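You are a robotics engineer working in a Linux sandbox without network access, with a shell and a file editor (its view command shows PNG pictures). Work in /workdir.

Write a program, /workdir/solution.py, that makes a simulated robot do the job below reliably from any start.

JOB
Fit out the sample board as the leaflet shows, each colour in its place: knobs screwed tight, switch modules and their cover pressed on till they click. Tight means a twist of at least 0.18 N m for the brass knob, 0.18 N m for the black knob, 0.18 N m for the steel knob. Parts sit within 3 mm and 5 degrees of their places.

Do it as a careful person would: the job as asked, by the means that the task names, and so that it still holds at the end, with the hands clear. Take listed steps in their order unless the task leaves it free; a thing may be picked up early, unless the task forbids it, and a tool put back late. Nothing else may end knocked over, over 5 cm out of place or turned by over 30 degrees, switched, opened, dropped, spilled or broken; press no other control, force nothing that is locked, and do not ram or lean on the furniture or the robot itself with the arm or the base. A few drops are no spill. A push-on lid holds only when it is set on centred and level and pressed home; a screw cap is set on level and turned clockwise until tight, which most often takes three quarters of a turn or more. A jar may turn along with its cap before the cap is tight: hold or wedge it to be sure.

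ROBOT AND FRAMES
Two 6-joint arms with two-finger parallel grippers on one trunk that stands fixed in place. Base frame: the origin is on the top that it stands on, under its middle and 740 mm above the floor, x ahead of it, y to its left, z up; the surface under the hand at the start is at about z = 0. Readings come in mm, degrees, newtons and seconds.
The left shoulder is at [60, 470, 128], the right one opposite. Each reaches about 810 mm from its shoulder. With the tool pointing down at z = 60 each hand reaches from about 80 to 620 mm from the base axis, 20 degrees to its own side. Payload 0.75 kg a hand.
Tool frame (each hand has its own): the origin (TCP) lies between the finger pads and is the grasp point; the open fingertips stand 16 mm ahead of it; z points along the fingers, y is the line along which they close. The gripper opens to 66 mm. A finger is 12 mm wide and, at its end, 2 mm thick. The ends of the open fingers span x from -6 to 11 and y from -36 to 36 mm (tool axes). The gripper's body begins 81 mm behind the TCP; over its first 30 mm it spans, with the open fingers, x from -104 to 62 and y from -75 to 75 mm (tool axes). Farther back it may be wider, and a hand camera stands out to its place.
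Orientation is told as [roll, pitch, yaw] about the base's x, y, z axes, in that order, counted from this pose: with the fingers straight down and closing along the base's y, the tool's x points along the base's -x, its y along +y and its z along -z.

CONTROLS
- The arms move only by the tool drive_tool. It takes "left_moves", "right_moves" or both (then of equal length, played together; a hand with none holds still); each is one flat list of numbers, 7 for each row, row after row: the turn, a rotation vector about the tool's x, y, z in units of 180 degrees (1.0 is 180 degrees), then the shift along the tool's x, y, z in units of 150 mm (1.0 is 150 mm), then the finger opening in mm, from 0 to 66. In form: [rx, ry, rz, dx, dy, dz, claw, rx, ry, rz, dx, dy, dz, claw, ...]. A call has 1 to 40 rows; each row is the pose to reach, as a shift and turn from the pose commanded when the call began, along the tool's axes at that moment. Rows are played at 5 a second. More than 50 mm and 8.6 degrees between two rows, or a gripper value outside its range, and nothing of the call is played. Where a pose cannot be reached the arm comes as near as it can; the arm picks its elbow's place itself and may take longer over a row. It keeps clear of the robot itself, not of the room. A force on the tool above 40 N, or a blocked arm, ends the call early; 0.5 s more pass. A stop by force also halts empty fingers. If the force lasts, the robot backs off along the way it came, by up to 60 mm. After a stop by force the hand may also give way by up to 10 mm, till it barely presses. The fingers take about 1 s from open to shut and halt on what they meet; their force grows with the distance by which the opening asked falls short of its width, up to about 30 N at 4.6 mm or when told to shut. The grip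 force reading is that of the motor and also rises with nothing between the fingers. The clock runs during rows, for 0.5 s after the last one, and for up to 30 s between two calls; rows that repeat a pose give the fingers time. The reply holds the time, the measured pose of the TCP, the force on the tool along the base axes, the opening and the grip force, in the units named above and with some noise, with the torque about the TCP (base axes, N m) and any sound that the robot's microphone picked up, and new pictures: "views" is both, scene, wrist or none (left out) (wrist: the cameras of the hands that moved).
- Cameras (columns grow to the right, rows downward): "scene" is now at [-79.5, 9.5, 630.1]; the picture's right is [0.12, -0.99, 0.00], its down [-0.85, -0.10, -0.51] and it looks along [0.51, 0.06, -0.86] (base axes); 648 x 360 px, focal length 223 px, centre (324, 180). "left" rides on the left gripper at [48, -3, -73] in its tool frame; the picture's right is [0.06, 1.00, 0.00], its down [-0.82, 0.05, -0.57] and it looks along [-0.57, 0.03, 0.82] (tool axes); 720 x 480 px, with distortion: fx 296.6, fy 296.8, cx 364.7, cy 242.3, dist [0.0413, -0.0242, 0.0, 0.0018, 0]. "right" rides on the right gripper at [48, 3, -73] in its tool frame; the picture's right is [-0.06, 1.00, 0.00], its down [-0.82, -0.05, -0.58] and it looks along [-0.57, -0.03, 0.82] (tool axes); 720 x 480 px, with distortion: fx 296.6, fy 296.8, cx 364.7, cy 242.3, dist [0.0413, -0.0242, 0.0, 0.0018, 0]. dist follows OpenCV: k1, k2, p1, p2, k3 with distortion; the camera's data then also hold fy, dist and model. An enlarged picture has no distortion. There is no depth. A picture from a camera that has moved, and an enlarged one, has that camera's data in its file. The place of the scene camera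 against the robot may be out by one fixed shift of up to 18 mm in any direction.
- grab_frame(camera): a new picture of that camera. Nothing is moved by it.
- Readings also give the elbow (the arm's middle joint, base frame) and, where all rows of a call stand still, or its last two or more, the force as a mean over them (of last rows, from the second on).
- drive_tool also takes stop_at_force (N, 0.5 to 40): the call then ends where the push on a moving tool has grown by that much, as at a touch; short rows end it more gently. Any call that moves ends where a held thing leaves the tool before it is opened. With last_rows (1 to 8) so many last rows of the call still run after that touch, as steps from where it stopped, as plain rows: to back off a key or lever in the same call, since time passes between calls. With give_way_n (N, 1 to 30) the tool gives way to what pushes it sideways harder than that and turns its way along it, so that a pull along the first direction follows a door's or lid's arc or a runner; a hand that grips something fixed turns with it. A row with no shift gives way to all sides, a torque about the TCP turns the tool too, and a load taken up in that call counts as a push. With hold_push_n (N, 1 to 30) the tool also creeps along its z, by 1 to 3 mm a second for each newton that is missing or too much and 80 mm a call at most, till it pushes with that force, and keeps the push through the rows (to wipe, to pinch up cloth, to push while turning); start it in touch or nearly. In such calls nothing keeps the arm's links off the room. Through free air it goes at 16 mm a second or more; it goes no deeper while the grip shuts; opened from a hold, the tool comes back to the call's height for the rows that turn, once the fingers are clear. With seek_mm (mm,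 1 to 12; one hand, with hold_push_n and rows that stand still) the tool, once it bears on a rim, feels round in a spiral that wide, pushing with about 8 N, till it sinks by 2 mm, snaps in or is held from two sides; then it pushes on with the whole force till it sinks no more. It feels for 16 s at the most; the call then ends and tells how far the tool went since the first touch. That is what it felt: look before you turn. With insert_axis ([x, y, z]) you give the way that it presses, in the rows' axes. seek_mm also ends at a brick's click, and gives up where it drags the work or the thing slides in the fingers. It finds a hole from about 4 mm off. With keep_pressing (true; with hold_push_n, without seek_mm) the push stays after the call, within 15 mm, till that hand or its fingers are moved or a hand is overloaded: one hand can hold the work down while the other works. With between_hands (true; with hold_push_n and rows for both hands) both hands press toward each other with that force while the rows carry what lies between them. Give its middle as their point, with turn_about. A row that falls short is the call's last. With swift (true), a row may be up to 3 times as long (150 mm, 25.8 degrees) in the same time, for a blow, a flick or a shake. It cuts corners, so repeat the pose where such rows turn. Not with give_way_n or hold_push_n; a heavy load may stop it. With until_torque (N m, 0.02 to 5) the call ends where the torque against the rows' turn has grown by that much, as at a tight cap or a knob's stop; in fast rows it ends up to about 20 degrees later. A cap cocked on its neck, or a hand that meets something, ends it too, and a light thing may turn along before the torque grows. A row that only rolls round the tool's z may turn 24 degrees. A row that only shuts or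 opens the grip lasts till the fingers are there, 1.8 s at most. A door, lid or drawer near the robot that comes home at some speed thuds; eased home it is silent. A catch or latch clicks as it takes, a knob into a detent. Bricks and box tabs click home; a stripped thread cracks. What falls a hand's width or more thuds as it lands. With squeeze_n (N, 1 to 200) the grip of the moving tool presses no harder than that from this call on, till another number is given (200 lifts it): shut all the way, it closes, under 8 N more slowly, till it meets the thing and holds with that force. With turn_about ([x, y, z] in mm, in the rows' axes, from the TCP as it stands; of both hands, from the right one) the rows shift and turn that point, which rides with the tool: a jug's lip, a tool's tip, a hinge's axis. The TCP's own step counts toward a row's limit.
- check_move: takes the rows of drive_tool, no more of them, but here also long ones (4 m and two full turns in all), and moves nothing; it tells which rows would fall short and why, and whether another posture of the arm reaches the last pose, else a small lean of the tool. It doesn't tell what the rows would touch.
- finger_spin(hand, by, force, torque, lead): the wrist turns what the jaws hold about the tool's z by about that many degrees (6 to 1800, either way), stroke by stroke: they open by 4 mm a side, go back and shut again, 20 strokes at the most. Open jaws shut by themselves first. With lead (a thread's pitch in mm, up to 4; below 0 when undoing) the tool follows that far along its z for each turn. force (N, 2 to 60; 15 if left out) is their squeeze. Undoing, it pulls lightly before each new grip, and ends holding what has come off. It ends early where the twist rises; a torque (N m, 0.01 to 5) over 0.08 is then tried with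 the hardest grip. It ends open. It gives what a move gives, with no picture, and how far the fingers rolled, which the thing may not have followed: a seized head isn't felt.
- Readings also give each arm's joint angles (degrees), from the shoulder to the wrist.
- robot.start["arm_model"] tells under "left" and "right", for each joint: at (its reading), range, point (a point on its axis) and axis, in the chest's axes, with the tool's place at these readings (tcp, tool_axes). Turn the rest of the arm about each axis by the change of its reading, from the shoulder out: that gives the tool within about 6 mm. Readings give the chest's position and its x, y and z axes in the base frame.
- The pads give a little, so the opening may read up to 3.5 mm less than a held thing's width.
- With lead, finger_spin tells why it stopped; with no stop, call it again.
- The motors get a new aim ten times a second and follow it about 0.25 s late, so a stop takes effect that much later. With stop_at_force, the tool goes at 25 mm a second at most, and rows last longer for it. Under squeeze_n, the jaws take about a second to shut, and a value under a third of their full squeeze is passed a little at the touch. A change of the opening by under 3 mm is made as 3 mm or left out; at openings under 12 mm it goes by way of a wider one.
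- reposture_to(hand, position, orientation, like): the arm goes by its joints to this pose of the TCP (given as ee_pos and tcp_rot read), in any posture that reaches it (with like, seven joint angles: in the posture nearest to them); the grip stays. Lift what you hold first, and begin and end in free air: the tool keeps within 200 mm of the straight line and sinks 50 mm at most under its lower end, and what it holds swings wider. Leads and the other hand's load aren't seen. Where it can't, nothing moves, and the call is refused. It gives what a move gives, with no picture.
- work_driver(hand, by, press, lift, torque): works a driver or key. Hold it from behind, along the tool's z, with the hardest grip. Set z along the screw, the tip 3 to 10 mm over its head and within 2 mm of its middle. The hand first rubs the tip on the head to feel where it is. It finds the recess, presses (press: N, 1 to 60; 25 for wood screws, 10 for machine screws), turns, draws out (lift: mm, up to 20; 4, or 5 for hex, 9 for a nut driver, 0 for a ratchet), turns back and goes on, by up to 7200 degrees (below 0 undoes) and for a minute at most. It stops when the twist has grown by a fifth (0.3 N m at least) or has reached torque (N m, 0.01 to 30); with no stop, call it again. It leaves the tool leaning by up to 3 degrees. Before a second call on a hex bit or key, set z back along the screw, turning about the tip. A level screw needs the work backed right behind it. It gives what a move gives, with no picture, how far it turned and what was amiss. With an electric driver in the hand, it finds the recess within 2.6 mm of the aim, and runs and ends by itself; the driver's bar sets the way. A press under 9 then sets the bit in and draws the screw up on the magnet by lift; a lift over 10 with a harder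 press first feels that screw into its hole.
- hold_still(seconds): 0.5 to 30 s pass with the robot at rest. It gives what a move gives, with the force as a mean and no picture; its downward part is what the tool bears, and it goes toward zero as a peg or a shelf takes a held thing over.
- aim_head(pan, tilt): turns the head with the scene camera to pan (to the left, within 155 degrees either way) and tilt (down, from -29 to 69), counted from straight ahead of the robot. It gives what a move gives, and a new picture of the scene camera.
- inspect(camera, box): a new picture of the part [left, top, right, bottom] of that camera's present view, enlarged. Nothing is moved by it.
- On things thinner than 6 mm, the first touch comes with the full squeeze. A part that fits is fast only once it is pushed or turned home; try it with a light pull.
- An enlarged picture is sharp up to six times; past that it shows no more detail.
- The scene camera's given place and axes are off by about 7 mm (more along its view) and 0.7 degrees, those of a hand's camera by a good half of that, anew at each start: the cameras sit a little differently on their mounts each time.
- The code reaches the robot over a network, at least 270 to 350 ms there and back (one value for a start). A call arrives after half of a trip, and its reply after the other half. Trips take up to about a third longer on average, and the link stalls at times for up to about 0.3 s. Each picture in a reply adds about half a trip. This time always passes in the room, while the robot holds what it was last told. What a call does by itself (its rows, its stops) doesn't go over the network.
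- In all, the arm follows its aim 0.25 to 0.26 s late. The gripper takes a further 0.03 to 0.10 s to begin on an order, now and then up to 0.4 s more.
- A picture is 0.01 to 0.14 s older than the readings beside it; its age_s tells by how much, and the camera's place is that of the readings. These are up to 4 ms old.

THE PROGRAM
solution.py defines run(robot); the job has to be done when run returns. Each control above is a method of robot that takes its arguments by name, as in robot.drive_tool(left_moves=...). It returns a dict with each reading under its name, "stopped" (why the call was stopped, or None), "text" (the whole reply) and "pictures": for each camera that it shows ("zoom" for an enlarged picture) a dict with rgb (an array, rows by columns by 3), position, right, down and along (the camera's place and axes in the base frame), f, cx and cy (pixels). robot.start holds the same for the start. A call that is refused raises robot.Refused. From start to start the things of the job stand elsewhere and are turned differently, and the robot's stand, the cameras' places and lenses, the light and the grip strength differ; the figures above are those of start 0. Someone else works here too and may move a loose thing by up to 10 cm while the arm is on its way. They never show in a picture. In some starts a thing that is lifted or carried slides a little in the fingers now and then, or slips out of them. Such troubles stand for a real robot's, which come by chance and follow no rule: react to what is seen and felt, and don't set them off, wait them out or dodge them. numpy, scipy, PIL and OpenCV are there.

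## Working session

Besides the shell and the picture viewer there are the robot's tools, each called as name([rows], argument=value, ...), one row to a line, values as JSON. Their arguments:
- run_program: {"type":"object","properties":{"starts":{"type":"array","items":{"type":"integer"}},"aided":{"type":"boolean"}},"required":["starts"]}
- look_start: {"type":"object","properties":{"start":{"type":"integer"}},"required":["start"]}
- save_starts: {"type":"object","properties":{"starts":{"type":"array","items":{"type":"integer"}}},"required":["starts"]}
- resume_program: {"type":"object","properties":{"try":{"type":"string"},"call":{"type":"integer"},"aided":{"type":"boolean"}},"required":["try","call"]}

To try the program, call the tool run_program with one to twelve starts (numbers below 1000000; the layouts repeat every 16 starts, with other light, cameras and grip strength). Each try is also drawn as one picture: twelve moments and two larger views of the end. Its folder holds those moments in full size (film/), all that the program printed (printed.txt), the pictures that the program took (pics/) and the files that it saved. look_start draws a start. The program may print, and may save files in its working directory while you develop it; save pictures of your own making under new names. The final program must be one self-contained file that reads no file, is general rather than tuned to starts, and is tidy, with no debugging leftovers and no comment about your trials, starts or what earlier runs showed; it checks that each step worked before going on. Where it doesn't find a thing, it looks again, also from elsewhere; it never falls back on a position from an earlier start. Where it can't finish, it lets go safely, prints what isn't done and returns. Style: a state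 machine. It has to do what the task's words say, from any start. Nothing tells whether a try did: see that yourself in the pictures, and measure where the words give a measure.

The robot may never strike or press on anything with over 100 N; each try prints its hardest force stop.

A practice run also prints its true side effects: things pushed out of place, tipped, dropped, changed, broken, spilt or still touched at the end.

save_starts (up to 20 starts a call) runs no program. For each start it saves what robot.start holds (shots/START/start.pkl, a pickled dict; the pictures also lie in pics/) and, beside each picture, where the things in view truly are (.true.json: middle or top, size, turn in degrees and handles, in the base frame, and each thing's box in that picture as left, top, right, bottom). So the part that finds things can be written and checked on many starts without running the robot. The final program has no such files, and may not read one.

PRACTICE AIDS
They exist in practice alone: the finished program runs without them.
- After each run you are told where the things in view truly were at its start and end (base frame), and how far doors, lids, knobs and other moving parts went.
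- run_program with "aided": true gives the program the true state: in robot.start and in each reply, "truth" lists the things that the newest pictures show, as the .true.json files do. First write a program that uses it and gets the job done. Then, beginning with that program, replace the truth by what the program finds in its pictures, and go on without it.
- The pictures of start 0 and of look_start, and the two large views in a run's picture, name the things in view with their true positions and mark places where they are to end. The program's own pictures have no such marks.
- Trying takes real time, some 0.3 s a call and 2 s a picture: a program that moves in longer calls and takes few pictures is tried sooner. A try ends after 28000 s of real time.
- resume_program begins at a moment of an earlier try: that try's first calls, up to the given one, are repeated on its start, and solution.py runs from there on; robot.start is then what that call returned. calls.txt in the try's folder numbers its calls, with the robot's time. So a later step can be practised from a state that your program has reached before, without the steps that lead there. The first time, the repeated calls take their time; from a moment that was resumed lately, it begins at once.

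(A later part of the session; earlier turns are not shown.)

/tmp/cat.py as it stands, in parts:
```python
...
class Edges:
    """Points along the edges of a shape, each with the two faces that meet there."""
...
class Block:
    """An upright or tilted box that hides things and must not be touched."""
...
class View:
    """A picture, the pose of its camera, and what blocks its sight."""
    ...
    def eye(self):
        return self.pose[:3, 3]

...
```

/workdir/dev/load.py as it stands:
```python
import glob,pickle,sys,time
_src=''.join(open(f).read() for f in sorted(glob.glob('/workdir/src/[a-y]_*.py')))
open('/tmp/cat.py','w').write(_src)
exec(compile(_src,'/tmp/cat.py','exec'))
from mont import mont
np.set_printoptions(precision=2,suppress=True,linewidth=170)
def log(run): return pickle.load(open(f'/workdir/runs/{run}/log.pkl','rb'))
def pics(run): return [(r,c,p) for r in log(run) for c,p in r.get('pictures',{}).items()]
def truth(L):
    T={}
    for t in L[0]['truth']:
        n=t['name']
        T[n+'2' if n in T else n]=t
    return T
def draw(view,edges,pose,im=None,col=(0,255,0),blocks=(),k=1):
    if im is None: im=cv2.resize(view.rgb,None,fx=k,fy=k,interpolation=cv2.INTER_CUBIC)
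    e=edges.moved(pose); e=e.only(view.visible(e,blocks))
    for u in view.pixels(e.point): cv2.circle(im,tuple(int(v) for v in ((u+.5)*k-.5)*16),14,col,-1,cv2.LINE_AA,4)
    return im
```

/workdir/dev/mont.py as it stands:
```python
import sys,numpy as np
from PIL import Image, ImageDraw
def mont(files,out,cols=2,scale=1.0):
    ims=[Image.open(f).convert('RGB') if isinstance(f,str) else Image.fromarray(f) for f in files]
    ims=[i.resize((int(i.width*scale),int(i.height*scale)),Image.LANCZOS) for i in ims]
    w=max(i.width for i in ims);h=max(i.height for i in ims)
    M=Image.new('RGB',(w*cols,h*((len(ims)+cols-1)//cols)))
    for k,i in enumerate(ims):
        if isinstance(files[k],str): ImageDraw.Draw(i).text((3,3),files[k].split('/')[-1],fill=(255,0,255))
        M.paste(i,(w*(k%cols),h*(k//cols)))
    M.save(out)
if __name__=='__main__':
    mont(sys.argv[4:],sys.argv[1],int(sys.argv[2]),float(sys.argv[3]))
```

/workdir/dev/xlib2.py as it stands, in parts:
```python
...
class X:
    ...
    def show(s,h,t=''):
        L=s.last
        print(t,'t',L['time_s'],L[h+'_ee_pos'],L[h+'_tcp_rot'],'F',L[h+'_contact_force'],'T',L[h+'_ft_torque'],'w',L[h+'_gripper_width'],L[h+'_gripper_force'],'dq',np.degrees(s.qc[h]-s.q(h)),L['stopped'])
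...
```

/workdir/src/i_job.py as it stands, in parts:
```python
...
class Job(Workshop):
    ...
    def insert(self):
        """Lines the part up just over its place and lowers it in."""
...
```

run_program(starts=[0,1,4], aided=true)

```text
start 0: the program ran to its end; ended at 417 s after 218 calls; force stops 0; side effects: finish blue door is still touched; picture: runs/011_start0/film.png
truly, at the start (base frame, mm): marble sample middle [529.0, -302.0, 10.0], turned 63.0 degrees; granite sample middle [140.0, 42.0, 10.0], turned -173.0 degrees; limestone sample middle [177.0, -358.0, 10.0], turned -46.0 degrees; terrazzo sample middle [540.0, -432.0, 10.0], turned -75.0 degrees; blue door sample middle [130.0, 283.0, 9.0], turned 103.0 degrees; white door sample middle [446.0, 315.0, 9.0], turned -105.0 degrees; green door sample middle [264.0, 321.0, 9.0], turned -69.0 degrees; brass knob middle [253.0, 399.0, 13.0], turned -167.0 degrees; black knob middle [396.0, 456.0, 13.0], turned 111.0 degrees; steel knob middle [366.0, 398.0, 13.0], turned 176.0 degrees; switch module middle [289.0, -298.0, 14.0], turned 3.0 degrees; switch module middle [523.0, -131.0, 14.0], turned 163.0 degrees; switch cover middle [403.0, -233.0, 5.0], turned 92.0 degrees; sample board middle [360.0, 35.0, 23.0], turned -90.0 degrees; leaflet middle [654.0, 35.0, 133.0], turned -90.0 degrees
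truly, at the end (base frame, mm): marble sample middle [293.0, 161.0, 31.0], turned 90.0 degrees; granite sample middle [294.0, 75.0, 31.0], turned 179.0 degrees; limestone sample middle [294.0, -10.0, 31.0], turned -90.0 degrees; terrazzo sample middle [294.0, -95.0, 31.0], turned -90.0 degrees; blue door sample middle [398.0, 162.0, 75.0], turned -90.0 degrees; white door sample middle [446.0, 315.0, 9.0], turned -105.0 degrees; green door sample middle [264.0, 321.0, 9.0], turned -69.0 degrees; brass knob middle [253.0, 399.0, 13.0], turned -167.0 degrees; black knob middle [396.0, 456.0, 13.0], turned 111.0 degrees; steel knob middle [366.0, 398.0, 13.0], turned 176.0 degrees; switch module middle [289.0, -298.0, 14.0], turned 3.0 degrees; switch module middle [523.0, -131.0, 14.0], turned 163.0 degrees; switch cover middle [403.0, -233.0, 5.0], turned 92.0 degrees; sample board middle [360.0, 35.0, 23.0], turned -90.0 degrees; leaflet middle [654.0, 35.0, 133.0], turned -90.0 degrees
bring: the board is not where it was

start 1: the program ran to its end; ended at 600 s after 323 calls; force stops 0; side effects: none; picture: runs/011_start1/film.png
truly, at the start (base frame, mm): marble sample middle [397.0, -199.0, 10.0], turned -50.0 degrees; granite sample middle [148.0, -32.0, 10.0], turned 162.0 degrees; limestone sample middle [209.0, -205.0, 10.0], turned -153.0 degrees; terrazzo sample middle [425.0, -354.0, 10.0], turned -59.0 degrees; blue door sample middle [345.0, 407.0, 9.0], turned 38.0 degrees; white door sample middle [103.0, 68.0, 9.0], turned 3.0 degrees; green door sample middle [307.0, 291.0, 9.0], turned -109.0 degrees; brass knob middle [562.0, 418.0, 13.0], turned -32.0 degrees; black knob middle [412.0, 247.0, 13.0], turned 76.0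 degrees; steel knob middle [166.0, 295.0, 13.0], turned -97.0 degrees; switch module middle [473.0, -219.0, 14.0], turned 143.0 degrees; switch module middle [321.0, -235.0, 14.0], turned -145.0 degrees; switch cover middle [261.0, -350.0, 5.0], turned 169.0 degrees; sample board middle [360.0, 35.0, 23.0], turned -90.0 degrees; leaflet middle [604.0, 56.0, 133.0], turned -92.0 degrees
truly, at the end (base frame, mm): marble sample middle [294.0, 161.0, 31.0], turned -90.0 degrees; granite sample middle [294.0, 75.0, 31.0], turned 179.0 degrees; limestone sample middle [294.0, -10.0, 31.0], turned 180.0 degrees; terrazzo sample middle [294.0, -95.0, 31.0], turned -90.0 degrees; blue door sample middle [400.0, 161.0, 30.0], turned -90.0 degrees; white door sample middle [400.0, 75.0, 30.0], turned -90.0 degrees; green door sample middle [400.0, -10.0, 30.0], turned -90.0 degrees; brass knob middle [562.0, 418.0, 13.0], turned -32.0 degrees; black knob middle [412.0, 247.0, 13.0], turned 76.0 degrees; steel knob middle [166.0, 295.0, 13.0], turned -97.0 degrees; switch module middle [473.0, -219.0, 14.0], turned 143.0 degrees; switch module middle [321.0, -235.0, 14.0], turned -145.0 degrees; switch cover middle [261.0, -350.0, 5.0], turned 169.0 degrees

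start 4: the program ran to its end; ended at 217 s after 110 calls; force stops 0; side effects: none; picture: runs/011_start4/film.png
truly, at the start (base frame, mm): marble sample middle [348.0, -282.0, 10.0], turned -9.0 degrees; granite sample middle [500.0, -295.0, 10.0], turned -111.0 degrees; limestone sample middle [356.0, -370.0, 10.0], turned 81.0 degrees; terrazzo sample middle [128.0, -229.0, 10.0], turned 102.0 degrees; blue door sample middle [131.0, 160.0, 9.0], turned 173.0 degrees; white door sample middle [393.0, 234.0, 9.0], turned -87.0 degrees; green door sample middle [362.0, 439.0, 9.0], turned -138.0 degrees; brass knob middle [534.0, 320.0, 13.0], turned -5.0 degrees; black knob middle [172.0, 268.0, 13.0], turned -110.0 degrees; steel knob middle [533.0, 276.0, 13.0], turned -2.0 degrees; switch module middle [412.0, -231.0, 14.0], turned 80.0 degrees; switch module middle [268.0, -335.0, 14.0], turned 6.0 degrees; switch cover middle [222.0, -495.0, 5.0], turned 147.0 degrees; sample board middle [310.0, -15.0, 23.0], turned -90.0 degrees; leaflet middle [587.0, 1.0, 133.0], turned -90.0 degrees
truly, at the end (base frame, mm): marble sample middle [244.0, 110.0, 31.0], turned 0.0 degrees; granite sample middle [554.0, -289.0, 10.0], turned -112.0 degrees; limestone sample middle [356.0, -370.0, 10.0], turned 81.0 degrees; terrazzo sample middle [128.0, -229.0, 10.0], turned 102.0 degrees; blue door sample middle [131.0, 160.0, 9.0], turned 173.0 degrees; white door sample middle [393.0, 234.0, 9.0], turned -87.0 degrees; green door sample middle [362.0, 439.0, 9.0], turned -138.0 degrees; brass knob middle [534.0, 320.0, 13.0], turned -5.0 degrees; black knob middle [172.0, 268.0, 13.0], turned -110.0 degrees; steel knob middle [533.0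, 276.0, 13.0], turned -2.0 degrees; switch module middle [412.0, -231.0, 14.0], turned 80.0 degrees; switch module middle [268.0, -335.0, 14.0], turned 6.0 degrees; switch cover middle [222.0, -495.0, 5.0], turned 147.0 degrees; leaflet middle [587.0, 1.0, 133.0], turned -90.0 degrees; sample board middle [310.0, -15.0, 23.0], turned -90.0 degrees
approach: the granite sample is not where it was
```

```bash
cd /workdir; grep -v -e 'travel' -e 'cal ' -e errors runs/011_start1/trace.txt | sed -n '17,400p' | cut -c1-150
```

```text
  57   107 CHOOSE marble sample right 30.11 0 (0 0) 66.00 [352.55 28.28 25.40 0.00 0.00 -0.87]
  60   113   see marble sample [0.14 -0.78 -1.53 0.00 -0.16 -0.15] 1.00 1.00 98
  61   116    settle 0 [0.16 -0.37 0.73 -0.02 -0.06 -0.15] [0.02 0.11 -0.01 0.06 -0.05 -0.15]
  62   118    settle 0 [-0.33 -0.82 -0.93 0.06 -0.12 -0.02] [0.04 0.12 -0.40 0.03 0.42 0.01]
  63   120   grip 49.30 27.90
  66   123   held [2.27 -0.03 1.84 0.06 -0.43 -0.15] change [-0.04 -0.03 0.03 0.06 -0.16 -0.15] 1.00 0.89 76
  69   130   held [2.24 -0.04 1.84 -0.02 -0.30 -0.18] change [-0.03 -0.01 -0.00 -0.08 0.12 -0.03] 1.00 0.90 76
  69   130   board [0.26 0.37 -0.05 0.01 0.13 -0.06] 0.94 236 [0.04 0.05 0.05 0.03 0.05 0.02]
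  70   132    settle 0 [0.46 -1.15 -1.44 -0.37 0.03 -0.02] [0.03 -0.24 0.18 0.16 -0.28 0.01]
  71   134   set down [-0.13 -0.18 0.54 -0.07 0.12 -0.01]
  77   147 CHOOSE marble sample left 0.02 0 (0 0) 66.00 False
  80   155   see marble sample [-0.52 -0.03 0.21 0.07 -0.04 0.03] 1.00 0.98 98
  81   158    settle 0 [-0.76 0.05 -0.30 -0.13 0.10 -0.09] [-0.00 0.14 -0.32 0.16 0.22 -0.12]
  82   160    settle 0 [-0.25 -0.94 0.29 -0.24 0.11 -0.06] [-0.02 -0.01 0.07 0.23 0.08 -0.13]
  83   162   grip 49.30 27.80
  86   165   held [0.31 0.06 -0.64 0.14 -0.13 0.05] change [0.17 0.06 -0.66 0.14 -0.02 0.05] 1.00 0.88 76
  89   171   held [0.30 0.08 -0.58 0.20 -0.16 0.08] change [-0.01 0.01 0.06 0.06 -0.03 0.03] 1.00 0.89 76
  89   171   board [0.20 0.11 0.54 0.05 -0.01 -0.08] 0.81 203 [0.08 0.08 0.17 0.09 0.06 0.04]
  92   175   held [0.27 0.07 -0.57 0.20 -0.23 0.12] change [-0.03 -0.00 0.01 0.00 -0.06 0.03] 1.00 0.92 76
  92   175   board [-0.07 -0.02 0.20 -0.10 0.05 0.04] 0.91 212 [0.06 0.08 0.13 0.08 0.05 0.04]
  92   175    settle 0 [-0.77 0.44 1.89 0.20 0.01 -0.09] [0.12 0.21 0.10 -0.14 -0.47 0.09]
  93   177    settle 1 [-0.80 1.19 -0.54 0.28 0.12 0.19] [0.03 -0.01 -0.11 -0.09 -0.18 0.27]
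  94   178    settle 2 [1.04 -2.61 1.27 -0.30 -0.21 0.22] [0.10 -0.09 0.41 0.03 0.05 0.31]
  95   180    settle 3 [-0.12 -0.86 -0.90 -0.01 0.01 0.20] [0.08 -0.18 0.07 0.02 0.11 0.27]
  96   182    settle 4 [-0.21 -0.55 -0.90 -0.01 0.01 0.20] [0.06 -0.13 -0.00 0.02 0.14 0.26]
  97   183    settle 5 [-0.71 0.99 -0.75 0.29 0.12 0.09] [0.04 -0.06 -0.07 -0.09 -0.17 0.18]
  98   185    settle 6 [0.21 -0.54 0.40 -0.00 0.00 0.11] [0.02 -0.05 0.17 0.00 -0.11 0.13]
  99   187   enter 25.40 height 24.54 miss [0.87 -0.82 0.00 -0.10 -0.19 0.09] [-2.3, 2.3, 14.2]
 100   189   circle 0.00 height 23.40 miss [-0.07 0.67 0.00 0.09 -0.08 0.08] [3.4, -4.1, -1.3]
 101   195   circle 1.20 height 20.35 miss [-0.20 0.29 0.00 0.47 0.44 0.06] [0.6, -1.5, -4.5]
 102   197   seat 19.64 [-0.15 0.53 0.00 -0.20 -0.19 -0.03] [2.7, -3.0, 1.7]
 108   205   board [-0.52 0.03 0.06 0.11 0.07 0.06] 0.87 346 [0.07 0.08 0.19 0.09 0.07 0.04]
 108   205   see marble sample [-0.32 0.43 1.27 0.08 0.23 -0.04] 1.00 1.00 84
 109   205 CHOOSE granite sample left 0.31 270 (0 0) 66.00 False
 112   210   see granite sample [0.91 0.13 -2.49 -0.37 -0.26 -0.20] 0.81 0.64 79
 113   213    settle 0 [0.74 1.86 -4.10 0.51 0.04 -0.05] [-0.10 -0.34 -0.22 -0.05 0.06 -0.13]
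 114   214    settle 1 [1.70 -5.30 5.21 -1.03 -0.26 -0.09] [-0.05 0.06 0.94 -0.08 0.06 -0.12]
 115   216    settle 2 [1.15 -0.55 -1.20 0.04 -0.13 -0.03] [-0.06 -0.24 0.20 -0.15 0.03 -0.04]
 116   218    settle 3 [0.16 -0.50 0.54 -0.09 -0.20 -0.03] [0.07 0.03 0.06 -0.19 0.04 0.10]
 117   220    settle 0 [0.87 -0.39 0.15 -0.02 0.12 0.31] [-0.14 -0.10 0.21 0.13 -0.12 0.12]
 118   223   grip 49.30 28.00
 121   226   held [0.48 -0.23 1.34 0.13 -3.72 0.38] change [1.14 -0.23 -0.70 0.13 -3.40 0.38] 0.82 0.63 63
 124   232   held [0.39 -0.19 1.23 0.30 -3.50 0.41] change [-0.09 0.04 -0.10 0.17 0.23 0.03] 0.84 0.68 65
 124   232   board [0.08 0.45 0.20 0.09 0.09 0.02] 0.83 293 [0.05 0.07 0.07 0.04 0.04 0.03]
 127   236   held [0.28 -0.23 1.35 0.53 -3.28 0.67] change [-0.11 -0.04 0.13 0.24 0.21 0.25] 0.80 0.66 61
 127   236   board [-0.18 -0.11 -0.08 -0.01 -0.01 -0.00] 0.80 247 [0.05 0.08 0.07 0.05 0.04 0.03]
 127   236    settle 0 [-1.93 2.28 0.17 0.66 0.45 0.29] [0.03 -0.01 0.03 0.03 -0.80 0.35]
 128   238    settle 1 [0.45 -0.64 -0.64 -0.20 -0.19 -0.14] [0.02 -0.00 -0.12 -0.05 0.38 -0.12]
 129   240    settle 2 [0.17 0.76 -1.24 0.20 0.12 -0.18] [-0.06 -0.16 0.02 -0.02 -0.10 -0.23]
 130   241    settle 3 [0.19 1.27 -0.04 0.20 0.12 -0.17] [-0.10 -0.00 -0.01 -0.02 -0.23 -0.25]
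 131   243    settle 4 [-0.89 -1.07 0.44 -0.01 -0.18 -0.16] [0.23 0.02 0.06 -0.15 0.03 0.13]
 132   245    settle 5 [-1.06 0.81 0.54 -0.12 -0.07 0.25] [0.05 0.38 -0.52 0.02 0.30 0.28]
 133   246    settle 6 [-1.16 0.68 -0.85 0.27 0.14 0.22] [0.08 -0.05 -0.09 -0.02 -0.14 0.32]
 134   248   enter 25.40 height 23.02 miss [0.92 -0.40 0.00 -0.12 -0.07 0.33] [-0.1, 0.8, -0.2]
 135   250   circle 0.00 height 22.21 miss [-0.10 -0.07 0.00 -0.02 -0.07 0.12] [1.8, -1.7, -1.1]
 136   252   seat 20.10 [0.60 -0.37 0.00 -0.01 -0.07 0.01] [-0.4, 1.2, 7.7]
 142   260   board [-0.18 -0.23 -0.22 0.07 0.05 0.01] 0.87 462 [0.05 0.07 0.08 0.05 0.05 0.03]
 142   260   see granite sample [-0.41 0.12 1.62 0.04 0.34 -0.71] 0.96 0.89 81
 144   266 CHOOSE limestone sample right 0.43 0 (0 0) 66.00 False
 147   272   see limestone sample [-0.02 -0.63 -1.02 0.00 -0.08 -0.14] 1.00 0.98 98
 148   274    settle 0 [0.30 0.21 -0.71 0.08 0.10 0.11] [0.13 -0.13 -0.01 -0.17 0.16 0.34]
 149   277    settle 0 [0.17 -0.05 -0.19 0.10 0.12 0.14] [0.15 -0.02 -0.02 -0.21 0.06 0.42]
 150   279   grip 49.30 27.80
 153   282   held [-0.44 -0.01 0.79 0.22 -0.16 0.08] change [-0.28 -0.01 -0.18 0.22 -0.10 0.08] 1.00 0.78 77
 156   288   held [-0.51 0.04 0.90 0.21 0.00 0.04] change [-0.08 0.05 0.11 -0.01 0.16 -0.04] 1.00 0.88 77
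 156   288   board [-0.19 0.16 0.41 -0.07 0.08 -0.03] 0.89 313 [0.04 0.07 0.07 0.05 0.04 0.03]
 159   292   held [-0.52 0.04 0.90 0.22 -0.06 0.05] change [-0.01 0.00 -0.00 0.02 -0.06 0.02] 1.00 0.91 77
 159   292   board [-0.02 -0.18 0.09 0.01 0.06 -0.04] 0.84 260 [0.04 0.07 0.08 0.06 0.03 0.03]
 159   292    settle 0 [-2.04 -2.57 -1.68 -0.86 0.40 -0.12] [-0.09 -0.21 0.02 0.04 -0.77 -0.21]
 160   294    settle 1 [0.80 1.40 4.99 0.52 -0.53 -0.11] [-0.09 0.53 0.04 0.24 0.13 -0.26]
 161   296    settle 2 [-0.34 -0.05 0.04 -0.07 -0.01 -0.01] [-0.05 -0.00 0.01 0.04 -0.06 -0.07]
 162   298   enter 25.40 height 24.42 miss [0.05 0.89 -0.00 0.03 -0.01 -0.01] [-2.4, -4.2, 9.7]
 163   300   circle 0.00 height 24.32 miss [-0.20 0.59 -0.00 0.03 0.09 0.10] [0.1, 0.7, 2.6]
 164   306   circle 1.20 height 19.17 miss [-0.33 0.41 -0.00 -0.57 0.40 0.19] [2.3, 1.7, -1.1]
 165   308   seat 19.12 [-0.19 0.26 0.00 -0.07 0.08 -0.40] [1.0, 1.3, -2.3]
 171   316   board [0.30 0.22 -0.26 0.01 -0.00 -0.02] 0.93 522 [0.05 0.07 0.07 0.05 0.04 0.03]
 171   316   see limestone sample [-0.29 0.02 0.84 0.05 0.26 -0.43] 1.00 1.00 84
 172   316 CHOOSE terrazzo sample right 0.50 0 (0 0) 66.00 False
 175   322   see terrazzo sample [0.49 -1.46 -1.80 -0.08 -0.12 -0.26] 1.00 0.98 98
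 176   325    settle 0 [-0.28 0.45 0.82 0.08 -0.19 0.46] [-0.06 0.23 -0.17 -0.03 0.14 0.42]
 177   327    settle 0 [1.45 0.55 -0.94 -0.01 -0.02 -0.11] [-0.03 -0.33 0.30 0.02 0.05 -0.15]
 178   329    settle 1 [0.92 0.40 -0.64 0.08 0.03 -0.21] [0.03 -0.23 0.21 -0.10 0.01 -0.12]
 179   331    settle 2 [0.98 0.08 0.36 0.03 -0.11 -0.32] [0.03 -0.04 0.15 0.00 0.01 -0.28]
 180   333   grip 49.30 27.60
 183   336   held [-0.49 -0.06 -0.14 -0.07 -0.09 0.35] change [-0.45 -0.06 -0.07 -0.07 -0.11 0.35] 1.00 0.72 78
 186   343   held [-0.57 -0.00 0.04 -0.08 -0.02 0.32] change [-0.09 0.06 0.18 -0.01 0.08 -0.03] 1.00 0.90 78
 186   343   board [0.17 -0.26 0.17 0.17 -0.06 0.09] 0.83 293 [0.05 0.06 0.14 0.08 0.06 0.04]
 189   347   held [-0.57 0.03 0.11 0.03 -0.17 0.34] change [0.01 0.03 0.07 0.11 -0.15 0.02] 1.00 0.93 78
 189   347   board [-0.29 -0.21 -0.12 -0.06 0.05 -0.02] 0.91 301 [0.05 0.07 0.10 0.12 0.05 0.04]
 189   347    settle 0 [-0.56 -1.15 1.71 -0.29 -0.12 -0.16] [-0.11 0.23 -0.02 0.28 -0.40 -0.39]
 190   350    settle 1 [-1.91 -0.15 -0.72 0.12 0.18 -0.05] [-0.09 0.14 -0.38 -0.24 0.24 -0.03]
 191   351    settle 2 [0.12 -1.01 -1.00 -0.18 0.10 0.15] [0.08 -0.08 -0.08 0.02 -0.05 0.22]
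 192   353    settle 3 [0.67 -0.28 0.49 -0.09 -0.01 0.15] [0.07 -0.03 0.15 0.06 -0.19 0.19]
 193   354    settle 4 [0.01 -1.22 0.68 0.01 -0.11 0.05] [0.04 0.28 -0.30 0.10 0.10 0.05]
 194   356    settle 5 [0.41 0.01 0.75 0.31 -0.32 -0.04] [-0.01 0.31 -0.35 0.12 0.47 -0.10]
 195   359   enter 25.40 height 19.87 miss [-0.19 -0.28 0.00 -0.08 -0.11 -0.04] [0.7, -1.1, 4.8]
 196   360   seat 19.67 [-0.19 -0.28 0.00 -0.09 -0.12 -0.14] [-0.1, -1.4, 12.9]
 202   368   board [0.02 0.17 0.13 0.15 0.08 -0.06] 0.95 522 [0.07 0.07 0.15 0.08 0.06 0.04]
 202   368   see terrazzo sample [-0.45 -0.32 0.86 -0.04 0.22 -0.07] 1.00 1.00 84
 204   374 CHOOSE blue door left 2.12 0 (0 0) 66.00 False
 207   381   see blue door [-0.34 -1.37 1.09 0.04 0.02 0.21] 0.94 0.94 115
 208   384    settle 0 [1.26 -2.57 2.29 -0.10 -0.36 -0.09] [0.41 0.23 0.26 0.02 -0.12 0.30]
 209   385    settle 1 [0.02 -2.32 -0.39 -0.01 -0.01 -0.09] [0.42 -0.13 0.07 0.01 0.07 0.33]
 210   387    settle 2 [0.25 -0.34 -0.49 0.01 -0.00 -0.09] [0.06 -0.11 0.03 -0.02 0.09 -0.02]
 211   389    settle 0 [0.18 0.31 -0.39 0.04 0.08 -0.17] [-0.05 -0.12 0.06 -0.03 -0.03 -0.20]
 212   392   grip 54.90 27.90
 215   395   held [0.04 -0.01 0.52 -0.07 -0.21 0.19] change [0.21 -0.01 -0.24 -0.07 -0.19 0.19] 0.90 0.82 94
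 218   402   held [0.01 0.00 0.62 -0.06 -0.25 0.18] change [-0.03 0.01 0.10 0.01 -0.03 -0.00] 0.90 0.89 94
 218   402   board [0.16 0.41 0.18 0.06 0.02 0.03] 0.99 81 [0.23 0.15 0.33 0.13 0.21 0.14]
 221   406   held [0.01 0.01 0.63 -0.05 -0.22 0.18] change [-0.01 0.00 0.01 0.01 0.03 0.00] 0.90 0.90 94
 221   406   board [0.06 -0.04 0.37 -0.08 -0.01 0.04] 1.00 86 [0.17 0.09 0.16 0.09 0.15 0.11]
 221   406    settle 0 [1.12 0.92 2.07 0.19 -0.07 -0.14] [-0.09 0.04 0.36 -0.20 -0.47 -0.17]
 222   408    settle 1 [-0.54 0.96 -0.86 0.28 0.04 -0.26] [0.05 -0.02 -0.14 -0.19 -0.06 -0.15]
 223   410    settle 2 [-0.20 -0.08 -0.17 0.17 0.13 -0.15] [0.04 -0.15 0.22 -0.04 -0.28 -0.09]
 224   412   enter 45.00 height 40.11 miss [0.06 -0.20 -0.00 0.17 0.14 -0.18] [0.2, -0.5, 0.2]
 225   414   second 27.71 [-0.26 0.44 -0.00 0.15 0.06 -0.14]
 226   417   enter 25.40 height 21.00 miss [-0.29 0.39 -0.00 0.05 0.06 -0.17] [0.7, -0.4, 0.1]
 227   418   seat 19.90 [-0.60 0.38 -0.00 0.04 0.06 -0.07] [-2.0, 0.1, 10.3]
 233   426   board [0.11 -0.17 -0.13 0.11 -0.10 -0.05] 1.00 259 [0.07 0.08 0.16 0.10 0.13 0.05]
 233   426   see blue door [-0.53 0.35 1.01 -0.09 0.18 -0.04] 1.00 1.00 106
 234   426 CHOOSE white door left 28.93 180 (0 0) 66.00 False
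 237   433   see white door [0.53 0.42 -1.07 -0.14 -0.15 0.05] 0.93 0.93 113
 238   436    settle 0 [-0.15 -0.24 -0.26 -0.11 0.15 -0.17] [-0.06 -0.01 -0.05 0.18 0.14 -0.32]
 239   438    settle 0 [0.33 -0.48 1.04 -0.19 -0.18 0.35] [0.05 0.16 -0.02 -0.18 0.07 0.50]
 240   440    settle 1 [-0.27 -0.42 0.20 -0.22 0.27 -0.13] [-0.12 0.07 -0.07 0.36 0.19 -0.45]
 241   442   grip 54.90 27.30
 244   445   held [-0.67 0.08 -0.27 0.15 -0.18 0.18] change [-0.25 0.08 -0.38 0.15 -0.39 0.18] 0.86 0.84 90
 247   452   held [-0.71 0.07 -0.20 0.24 -0.16 0.19] change [-0.04 -0.01 0.08 0.09 0.02 0.01] 0.82 0.79 85
 247   452   board [-0.01 0.63 0.20 0.08 0.17 0.02] 0.89 367 [0.06 0.08 0.07 0.04 0.06 0.03]
 250   456   held [-0.73 0.07 -0.19 0.26 -0.13 0.20] change [-0.02 0.00 0.01 0.02 0.03 0.00] 0.84 0.82 87
 250   456   board [0.06 0.10 -0.32 -0.05 -0.05 -0.05] 0.84 285 [0.05 0.09 0.07 0.04 0.06 0.03]
 250   456    settle 0 [-0.91 0.87 -0.44 0.36 0.47 0.21] [-0.04 -0.26 0.38 0.12 -0.70 0.15]
 251   458    settle 1 [0.53 0.02 2.64 -0.12 -0.15 0.23] [-0.03 0.21 0.14 -0.04 -0.17 0.20]
 252   460    settle 2 [-0.04 -0.58 0.81 -0.12 -0.05 0.12] [0.03 0.05 0.07 0.04 0.00 0.14]
 253   462    settle 3 [-0.77 0.11 -0.93 0.08 0.06 0.11] [0.06 0.01 -0.19 -0.00 0.09 0.16]
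 254   463    settle 4 [-0.23 -0.14 -1.10 -0.02 -0.04 0.11] [0.04 0.00 -0.22 -0.02 0.26 0.15]
 255   465   enter 45.00 height 41.39 miss [0.24 0.01 0.00 -0.07 0.03 0.18] [-0.3, -0.7, 0.8]
 256   468   second 26.10 [0.25 -0.05 0.00 -0.26 -0.19 0.11]
 257   470   enter 25.40 height 20.19 miss [-0.08 -0.39 0.00 0.03 0.12 0.08] [0.6, -1.1, 2.6]
 258   472   seat 19.99 [-0.17 -0.29 0.00 0.03 0.12 0.08] [-4.5, 4.2, 6.0]
 264   480   board [-0.16 -0.28 -0.12 0.06 0.05 0.01] 0.92 596 [0.04 0.07 0.07 0.04 0.06 0.03]
 264   480   see white door [0.23 0.11 1.18 -0.08 -0.17 0.04] 1.00 1.00 106
 265   480 CHOOSE green door left 26.33 0 (0 0) 66.00 [297.91 -13.39 39.00 0.00 0.00 -0.87]
 268   488   see green door [0.35 0.67 0.44 -0.03 -0.19 0.13] 0.95 0.83 116
 269   491    settle 0 [0.68 -0.58 2.15 -0.29 -0.35 0.21] [-0.01 0.40 -0.02 0.04 0.06 0.18]
 270   493    settle 0 [-0.02 -0.45 0.20 -0.07 -0.07 0.22] [0.06 0.05 -0.02 0.02 0.07 0.27]
 271   496   grip 54.90 27.80
 274   499   held [0.33 0.02 -0.23 0.15 0.18 -0.15] change [0.37 0.02 -0.43 0.15 0.09 -0.15] 0.98 0.64 103
 277   506   held [-0.33 0.03 0.18 0.16 0.03 -0.11] change [-0.67 0.01 0.41 0.01 -0.15 0.04] 0.90 0.87 94
 277   506   board [-0.56 0.34 -0.21 0.08 -0.11 -0.07] 0.90 388 [0.06 0.10 0.08 0.06 0.05 0.03]
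 278   509    settle 0 [-0.40 -1.07 -1.17 0.23 -0.03 0.19] [0.14 -0.44 0.57 -0.12 -0.33 0.35]
 279   511   set down [-0.81 -0.56 0.71 0.22 0.08 0.16]
 285   524 CHOOSE green door right 4.00 0 (0 0) 66.00 False
 288   531   see green door [0.24 0.28 1.03 0.11 0.00 0.01] 1.00 0.97 122
 289   534    settle 0 [-1.39 0.76 -2.49 -0.06 -0.03 0.24] [-0.20 -0.16 -0.21 0.06 0.32 0.03]
 290   536    settle 1 [-0.25 1.12 1.48 0.34 -0.13 0.24] [-0.06 0.18 -0.03 -0.04 0.21 0.18]
 291   538    settle 0 [0.27 1.10 0.57 0.14 -0.23 0.16] [-0.09 -0.02 0.14 0.14 0.10 0.04]
 292   540    settle 1 [-0.29 -0.28 -1.00 -0.06 0.08 0.06] [0.00 -0.05 -0.12 -0.04 0.07 0.08]
 293   541    settle 2 [0.86 0.39 1.18 0.14 -0.02 0.16] [0.08 0.01 0.21 -0.05 -0.09 0.26]
 294   543    settle 3 [0.35 -0.29 -0.02 0.14 -0.02 0.16] [0.07 0.13 -0.24 -0.05 0.24 0.25]
 295   545   grip 54.90 28.10
 298   548   held [-0.33 -0.03 -0.17 -0.02 -0.06 -0.13] change [-0.18 -0.03 0.01 -0.02 -0.08 -0.13] 0.98 0.96 103
 301   553   held [-0.34 -0.03 -0.15 -0.00 -0.04 -0.16] change [-0.02 0.00 0.02 0.02 0.02 -0.03] 0.96 0.81 101
 301   553   board [0.35 0.56 0.17 0.11 -0.09 -0.05] 0.92 239 [0.11 0.07 0.11 0.08 0.13 0.07]
 304   556   held [-0.36 -0.02 -0.15 0.06 -0.06 -0.15] change [-0.01 0.01 0.00 0.06 -0.02 0.00] 0.91 0.80 96
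 304   556   board [-0.01 -0.13 0.05 0.02 -0.05 0.06] 0.94 210 [0.10 0.07 0.08 0.06 0.11 0.07]
 304   556    settle 0 [0.95 -1.39 4.45 0.22 -0.18 -0.05] [0.15 0.65 -0.38 0.01 0.02 0.10]
 305   559    settle 1 [-0.97 0.14 1.38 -0.18 -0.08 0.24] [-0.15 0.03 0.20 0.17 -0.33 0.09]
 306   560    settle 2 [-1.51 -0.14 -2.39 -0.38 0.23 0.24] [-0.13 -0.27 0.06 0.05 -0.22 0.11]
 307   562    settle 3 [-0.66 1.27 -1.73 -0.08 0.12 0.24] [-0.11 -0.47 0.56 -0.05 -0.23 0.13]
 308   564    settle 4 [-0.41 0.96 0.56 0.12 0.02 0.14] [-0.06 -0.08 0.26 -0.09 -0.09 0.09]
 309   565    settle 5 [-0.42 0.37 -0.04 0.12 0.02 0.15] [-0.02 0.12 -0.23 -0.09 0.20 0.12]
 310   567    settle 6 [2.01 0.67 2.04 0.22 -0.08 -0.06] [0.15 -0.37 1.10 -0.07 -0.50 0.09]
 311   570   enter 45.00 height 41.34 miss [1.14 0.80 0.00 0.22 0.02 0.06] [3.5, 4.5, -0.9]
 312   572   second 42.17 [1.52 1.84 0.00 0.92 -0.57 0.18]
 313   576   enter 25.40 height 31.28 miss [1.64 1.04 -0.00 0.72 -0.87 0.21] [-2.5, -3.1, 7.2]
 314   578   circle 0.00 height 25.68 miss [0.11 -0.95 0.00 -0.08 0.22 -0.02] [0.0, -0.7, -0.6]
 315   583   circle 1.20 height 22.09 miss [-0.35 -0.46 0.00 -0.28 0.12 -0.02] [3.4, 4.6, -1.2]
 316   585   seat 21.66 [0.08 -0.01 0.00 0.02 -0.18 0.09] [0.4, 1.2, 1.6]
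 322   593   board [-0.08 0.19 -0.10 0.01 0.06 0.03] 0.95 400 [0.04 0.07 0.10 0.07 0.10 0.04]
 322   593   see green door [0.31 -0.04 0.77 -0.01 0.19 0.06] 1.00 0.99 106
```

View /workdir/runs/011_start1/film.png

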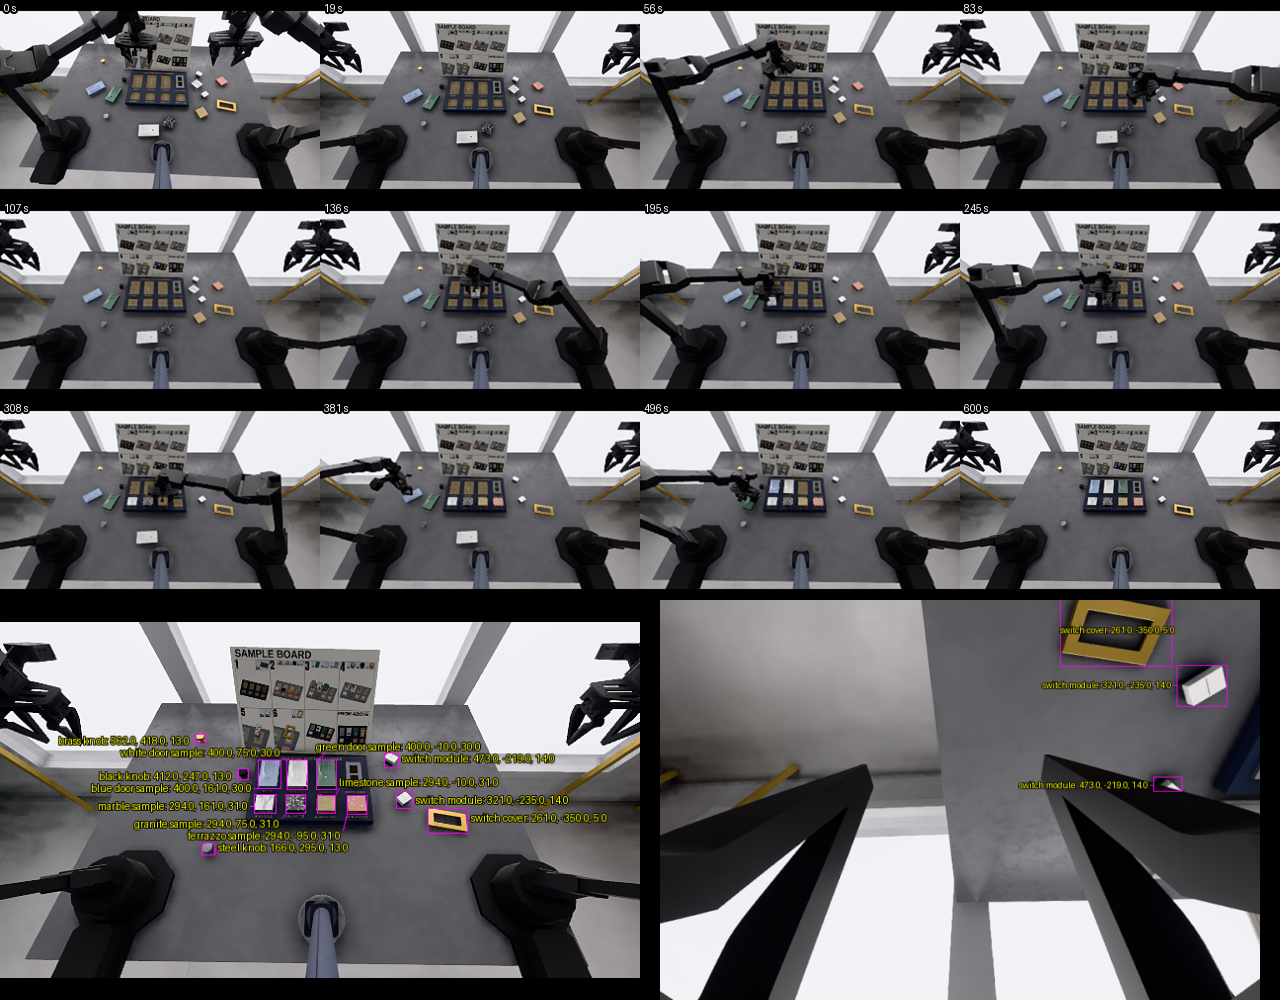

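```bash
cd /workdir; tail -12 runs/011_start0/trace.txt | cut -c1-160; cat > dev/show.py <<'E'
"""show.py RUN n1 n2 ... : draws the logged fits of these call numbers -> /tmp/show.png"""
import sys; sys.path.insert(0,'/workdir/dev')
from load import *
def dbg(*a): pass
def dbg_fit(*a): pass
def get_view(run,f):
    p=dict(f['pic']); p['rgb']=cv2.imread(f"/workdir/runs/{run}/pics/{p['file']}")[...,::-1].copy()
    v=View(p,f['cam']); v.open=np.unpackbits(f['open']).reshape(v.open.shape).astype(np.float32); return v
def get_blocks(f):
    out=[]
    for p,h in f['blocks']:
        b=Block(np.eye(4),(1,1,1)); b.pose,b.half=p,h; out.append(b)
    return out
if __name__=='__main__':
    run=sys.argv[1]; L=log(run); ims=[]
    for n in map(int,sys.argv[2:]):
        im=None
        for f in L['fits']:
            if f['n']==n:
                v=get_view(run,f); im=draw(v,Edges(**f['edges']),f['pose'],im,dict(held=(255,0,0),part=(255,0,255)).get(f['tag'],(0,255,0)),get_blocks(f))
        if im is None: im=cv2.imread(glob.glob(f'/workdir/runs/{run}/pics/{n:03d}_*.png')[0])[...,::-1].copy()
        cv2.putText(im,str(n),(5,20),0,.7,(255,255,0),2); ims.append(cv2.resize(im,(720,480)))
    while len(ims)%2 and len(ims)>1: ims.append(ims[0]*0)
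    im=np.vstack([np.hstack(ims[i:i+2]) for i in range(0,len(ims),2)])
    cv2.imwrite('/tmp/show.png',im[...,::-1])
E
ls runs/011_start0/pics | tail -4; python3 dev/show.py 011_start0 218 215
```

```text
 204   382   travel right short -24.18 1 0 0
 206   388 CHOOSE blue door left 2.77 0 (0 0) 66.00 False
 206   388   travel left short -20.35 1 0 0
 209   396   see blue door [0.64 0.17 0.13 -0.11 0.16 0.11] 1.00 1.00 122
 210   399    settle 0 [-0.02 -0.12 1.32 -0.11 -0.16 0.24] [0.14 0.33 0.04 -0.15 -0.21 0.47]
 211   401    settle 0 [-0.09 0.25 0.02 0.18 -0.07 0.23] [0.15 -0.06 0.06 -0.18 -0.15 0.50]
 212   404   grip 55.20 29.40
 215   407   held [0.05 0.03 0.84 -0.13 0.04 0.07] change [-0.19 0.03 -0.34 -0.13 0.07 0.07] 0.97 0.94 97
 215   407   travel left short -6.15 3 0 20
 218   416   held [0.10 -0.03 0.88 -0.18 -0.02 0.04] change [0.04 -0.05 0.04 -0.05 -0.06 -0.03] 0.98 0.97 98
 218   416   board [-5.00 0.56 1.10 0.10 0.05 0.05] 1.00 56 [0.86 0.31 0.86 0.25 0.27 0.27]
 218   416 SETBACK bring the board is not where it was
252_left.json
252_left.png
255_left.json
255_left.png[ WARN:0@0.336] global loadsave.cpp:275 findDecoder imread_('/workdir/runs/011_start0/pics/218_left.png'): can't open/read file: check file path/integrity
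Traceback (most recent call last):
  File "/workdir/dev/show.py", line 20, in <module>
    v=get_view(run,f); im=draw(v,Edges(**f['edges']),f['pose'],im,dict(held=(255,0,0),part=(255,0,255)).get(f['tag'],(0,255,0)),get_blocks(f))
  File "/workdir/dev/show.py", line 7, in get_view
    p=dict(f['pic']); p['rgb']=cv2.imread(f"/workdir/runs/{run}/pics/{p['file']}")[...,::-1].copy()
                               ~~~~~~~~~~~~~~~~~~~~~~~~~~~~~~~~~~~~~~~~~~~~~~~~~~~^^^^^^^^^^
TypeError: 'NoneType' object is not subscriptable
```

View /tmp/show.png

```text
The path /tmp/show.png does not exist. Please provide a valid path.
```

```bash
cd /workdir; ls runs/011_start0/pics | tr '\n' ' ' | cut -c1-900; echo; sed -n '1,22p;215,222p' runs/011_start0/calls.txt | cut -c1-150; ls runs/011_start0; du -sh runs/011_start1
```

```text
000_left.json 000_left.png 000_right.json 000_right.png 000_scene.json 000_scene.png 003_scene.json 003_scene.png 005_left.json 005_left.png 008_left.json 008_left.png 010_right.json 010_right.png 013_right.json 013_right.png 014_scene.json 014_scene.png 015_zoom.json 015_zoom.png 016_zoom.json 016_zoom.png 017_zoom.json 017_zoom.png 018_zoom.json 018_zoom.png 019_zoom.json 019_zoom.png 020_zoom.json 020_zoom.png 024_left.json 024_left.png 028_left.json 028_left.png 032_left.json 032_left.png 036_left.json 036_left.png 040_left.json 040_left.png 044_left.json 044_left.png 049_right.json 049_right.png 053_right.json 053_right.png 057_right.json 057_right.png 061_right.json 061_right.png 065_right.json 065_right.png 069_right.json 069_right.png 076_right.json 076_right.png 083_right.json 083_right.png 087_right.json 087_right.png 101_left.json 101_left.png 112_left.json 112_left.png 116_le

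1 2.2 s reposture_to
2 4.5 s reposture_to
3 5.9 s aim_head
4 8.7 s drive_tool
5 9.1 s grab_frame
6 11.8 s drive_tool
7 12.1 s grab_frame
8 15.6 s drive_tool
9 15.9 s grab_frame
10 18.5 s drive_tool
11 18.9 s grab_frame
12 20.4 s grab_frame
13 20.9 s inspect
14 21.4 s inspect
15 21.9 s inspect
16 22.4 s inspect
17 22.9 s inspect
18 23.4 s inspect
19 35.1 s drive_tool
20 36.3 s drive_tool
21 36.6 s grab_frame
22 39.9 s drive_tool
215 407.3 s grab_frame
216 415.0 s drive_tool
217 416.2 s drive_tool
218 416.6 s grab_frame
calls.txt
film
film.png
log.pkl
pics
printed.txt
solution.py
trace.txt
43M	runs/011_start1
```

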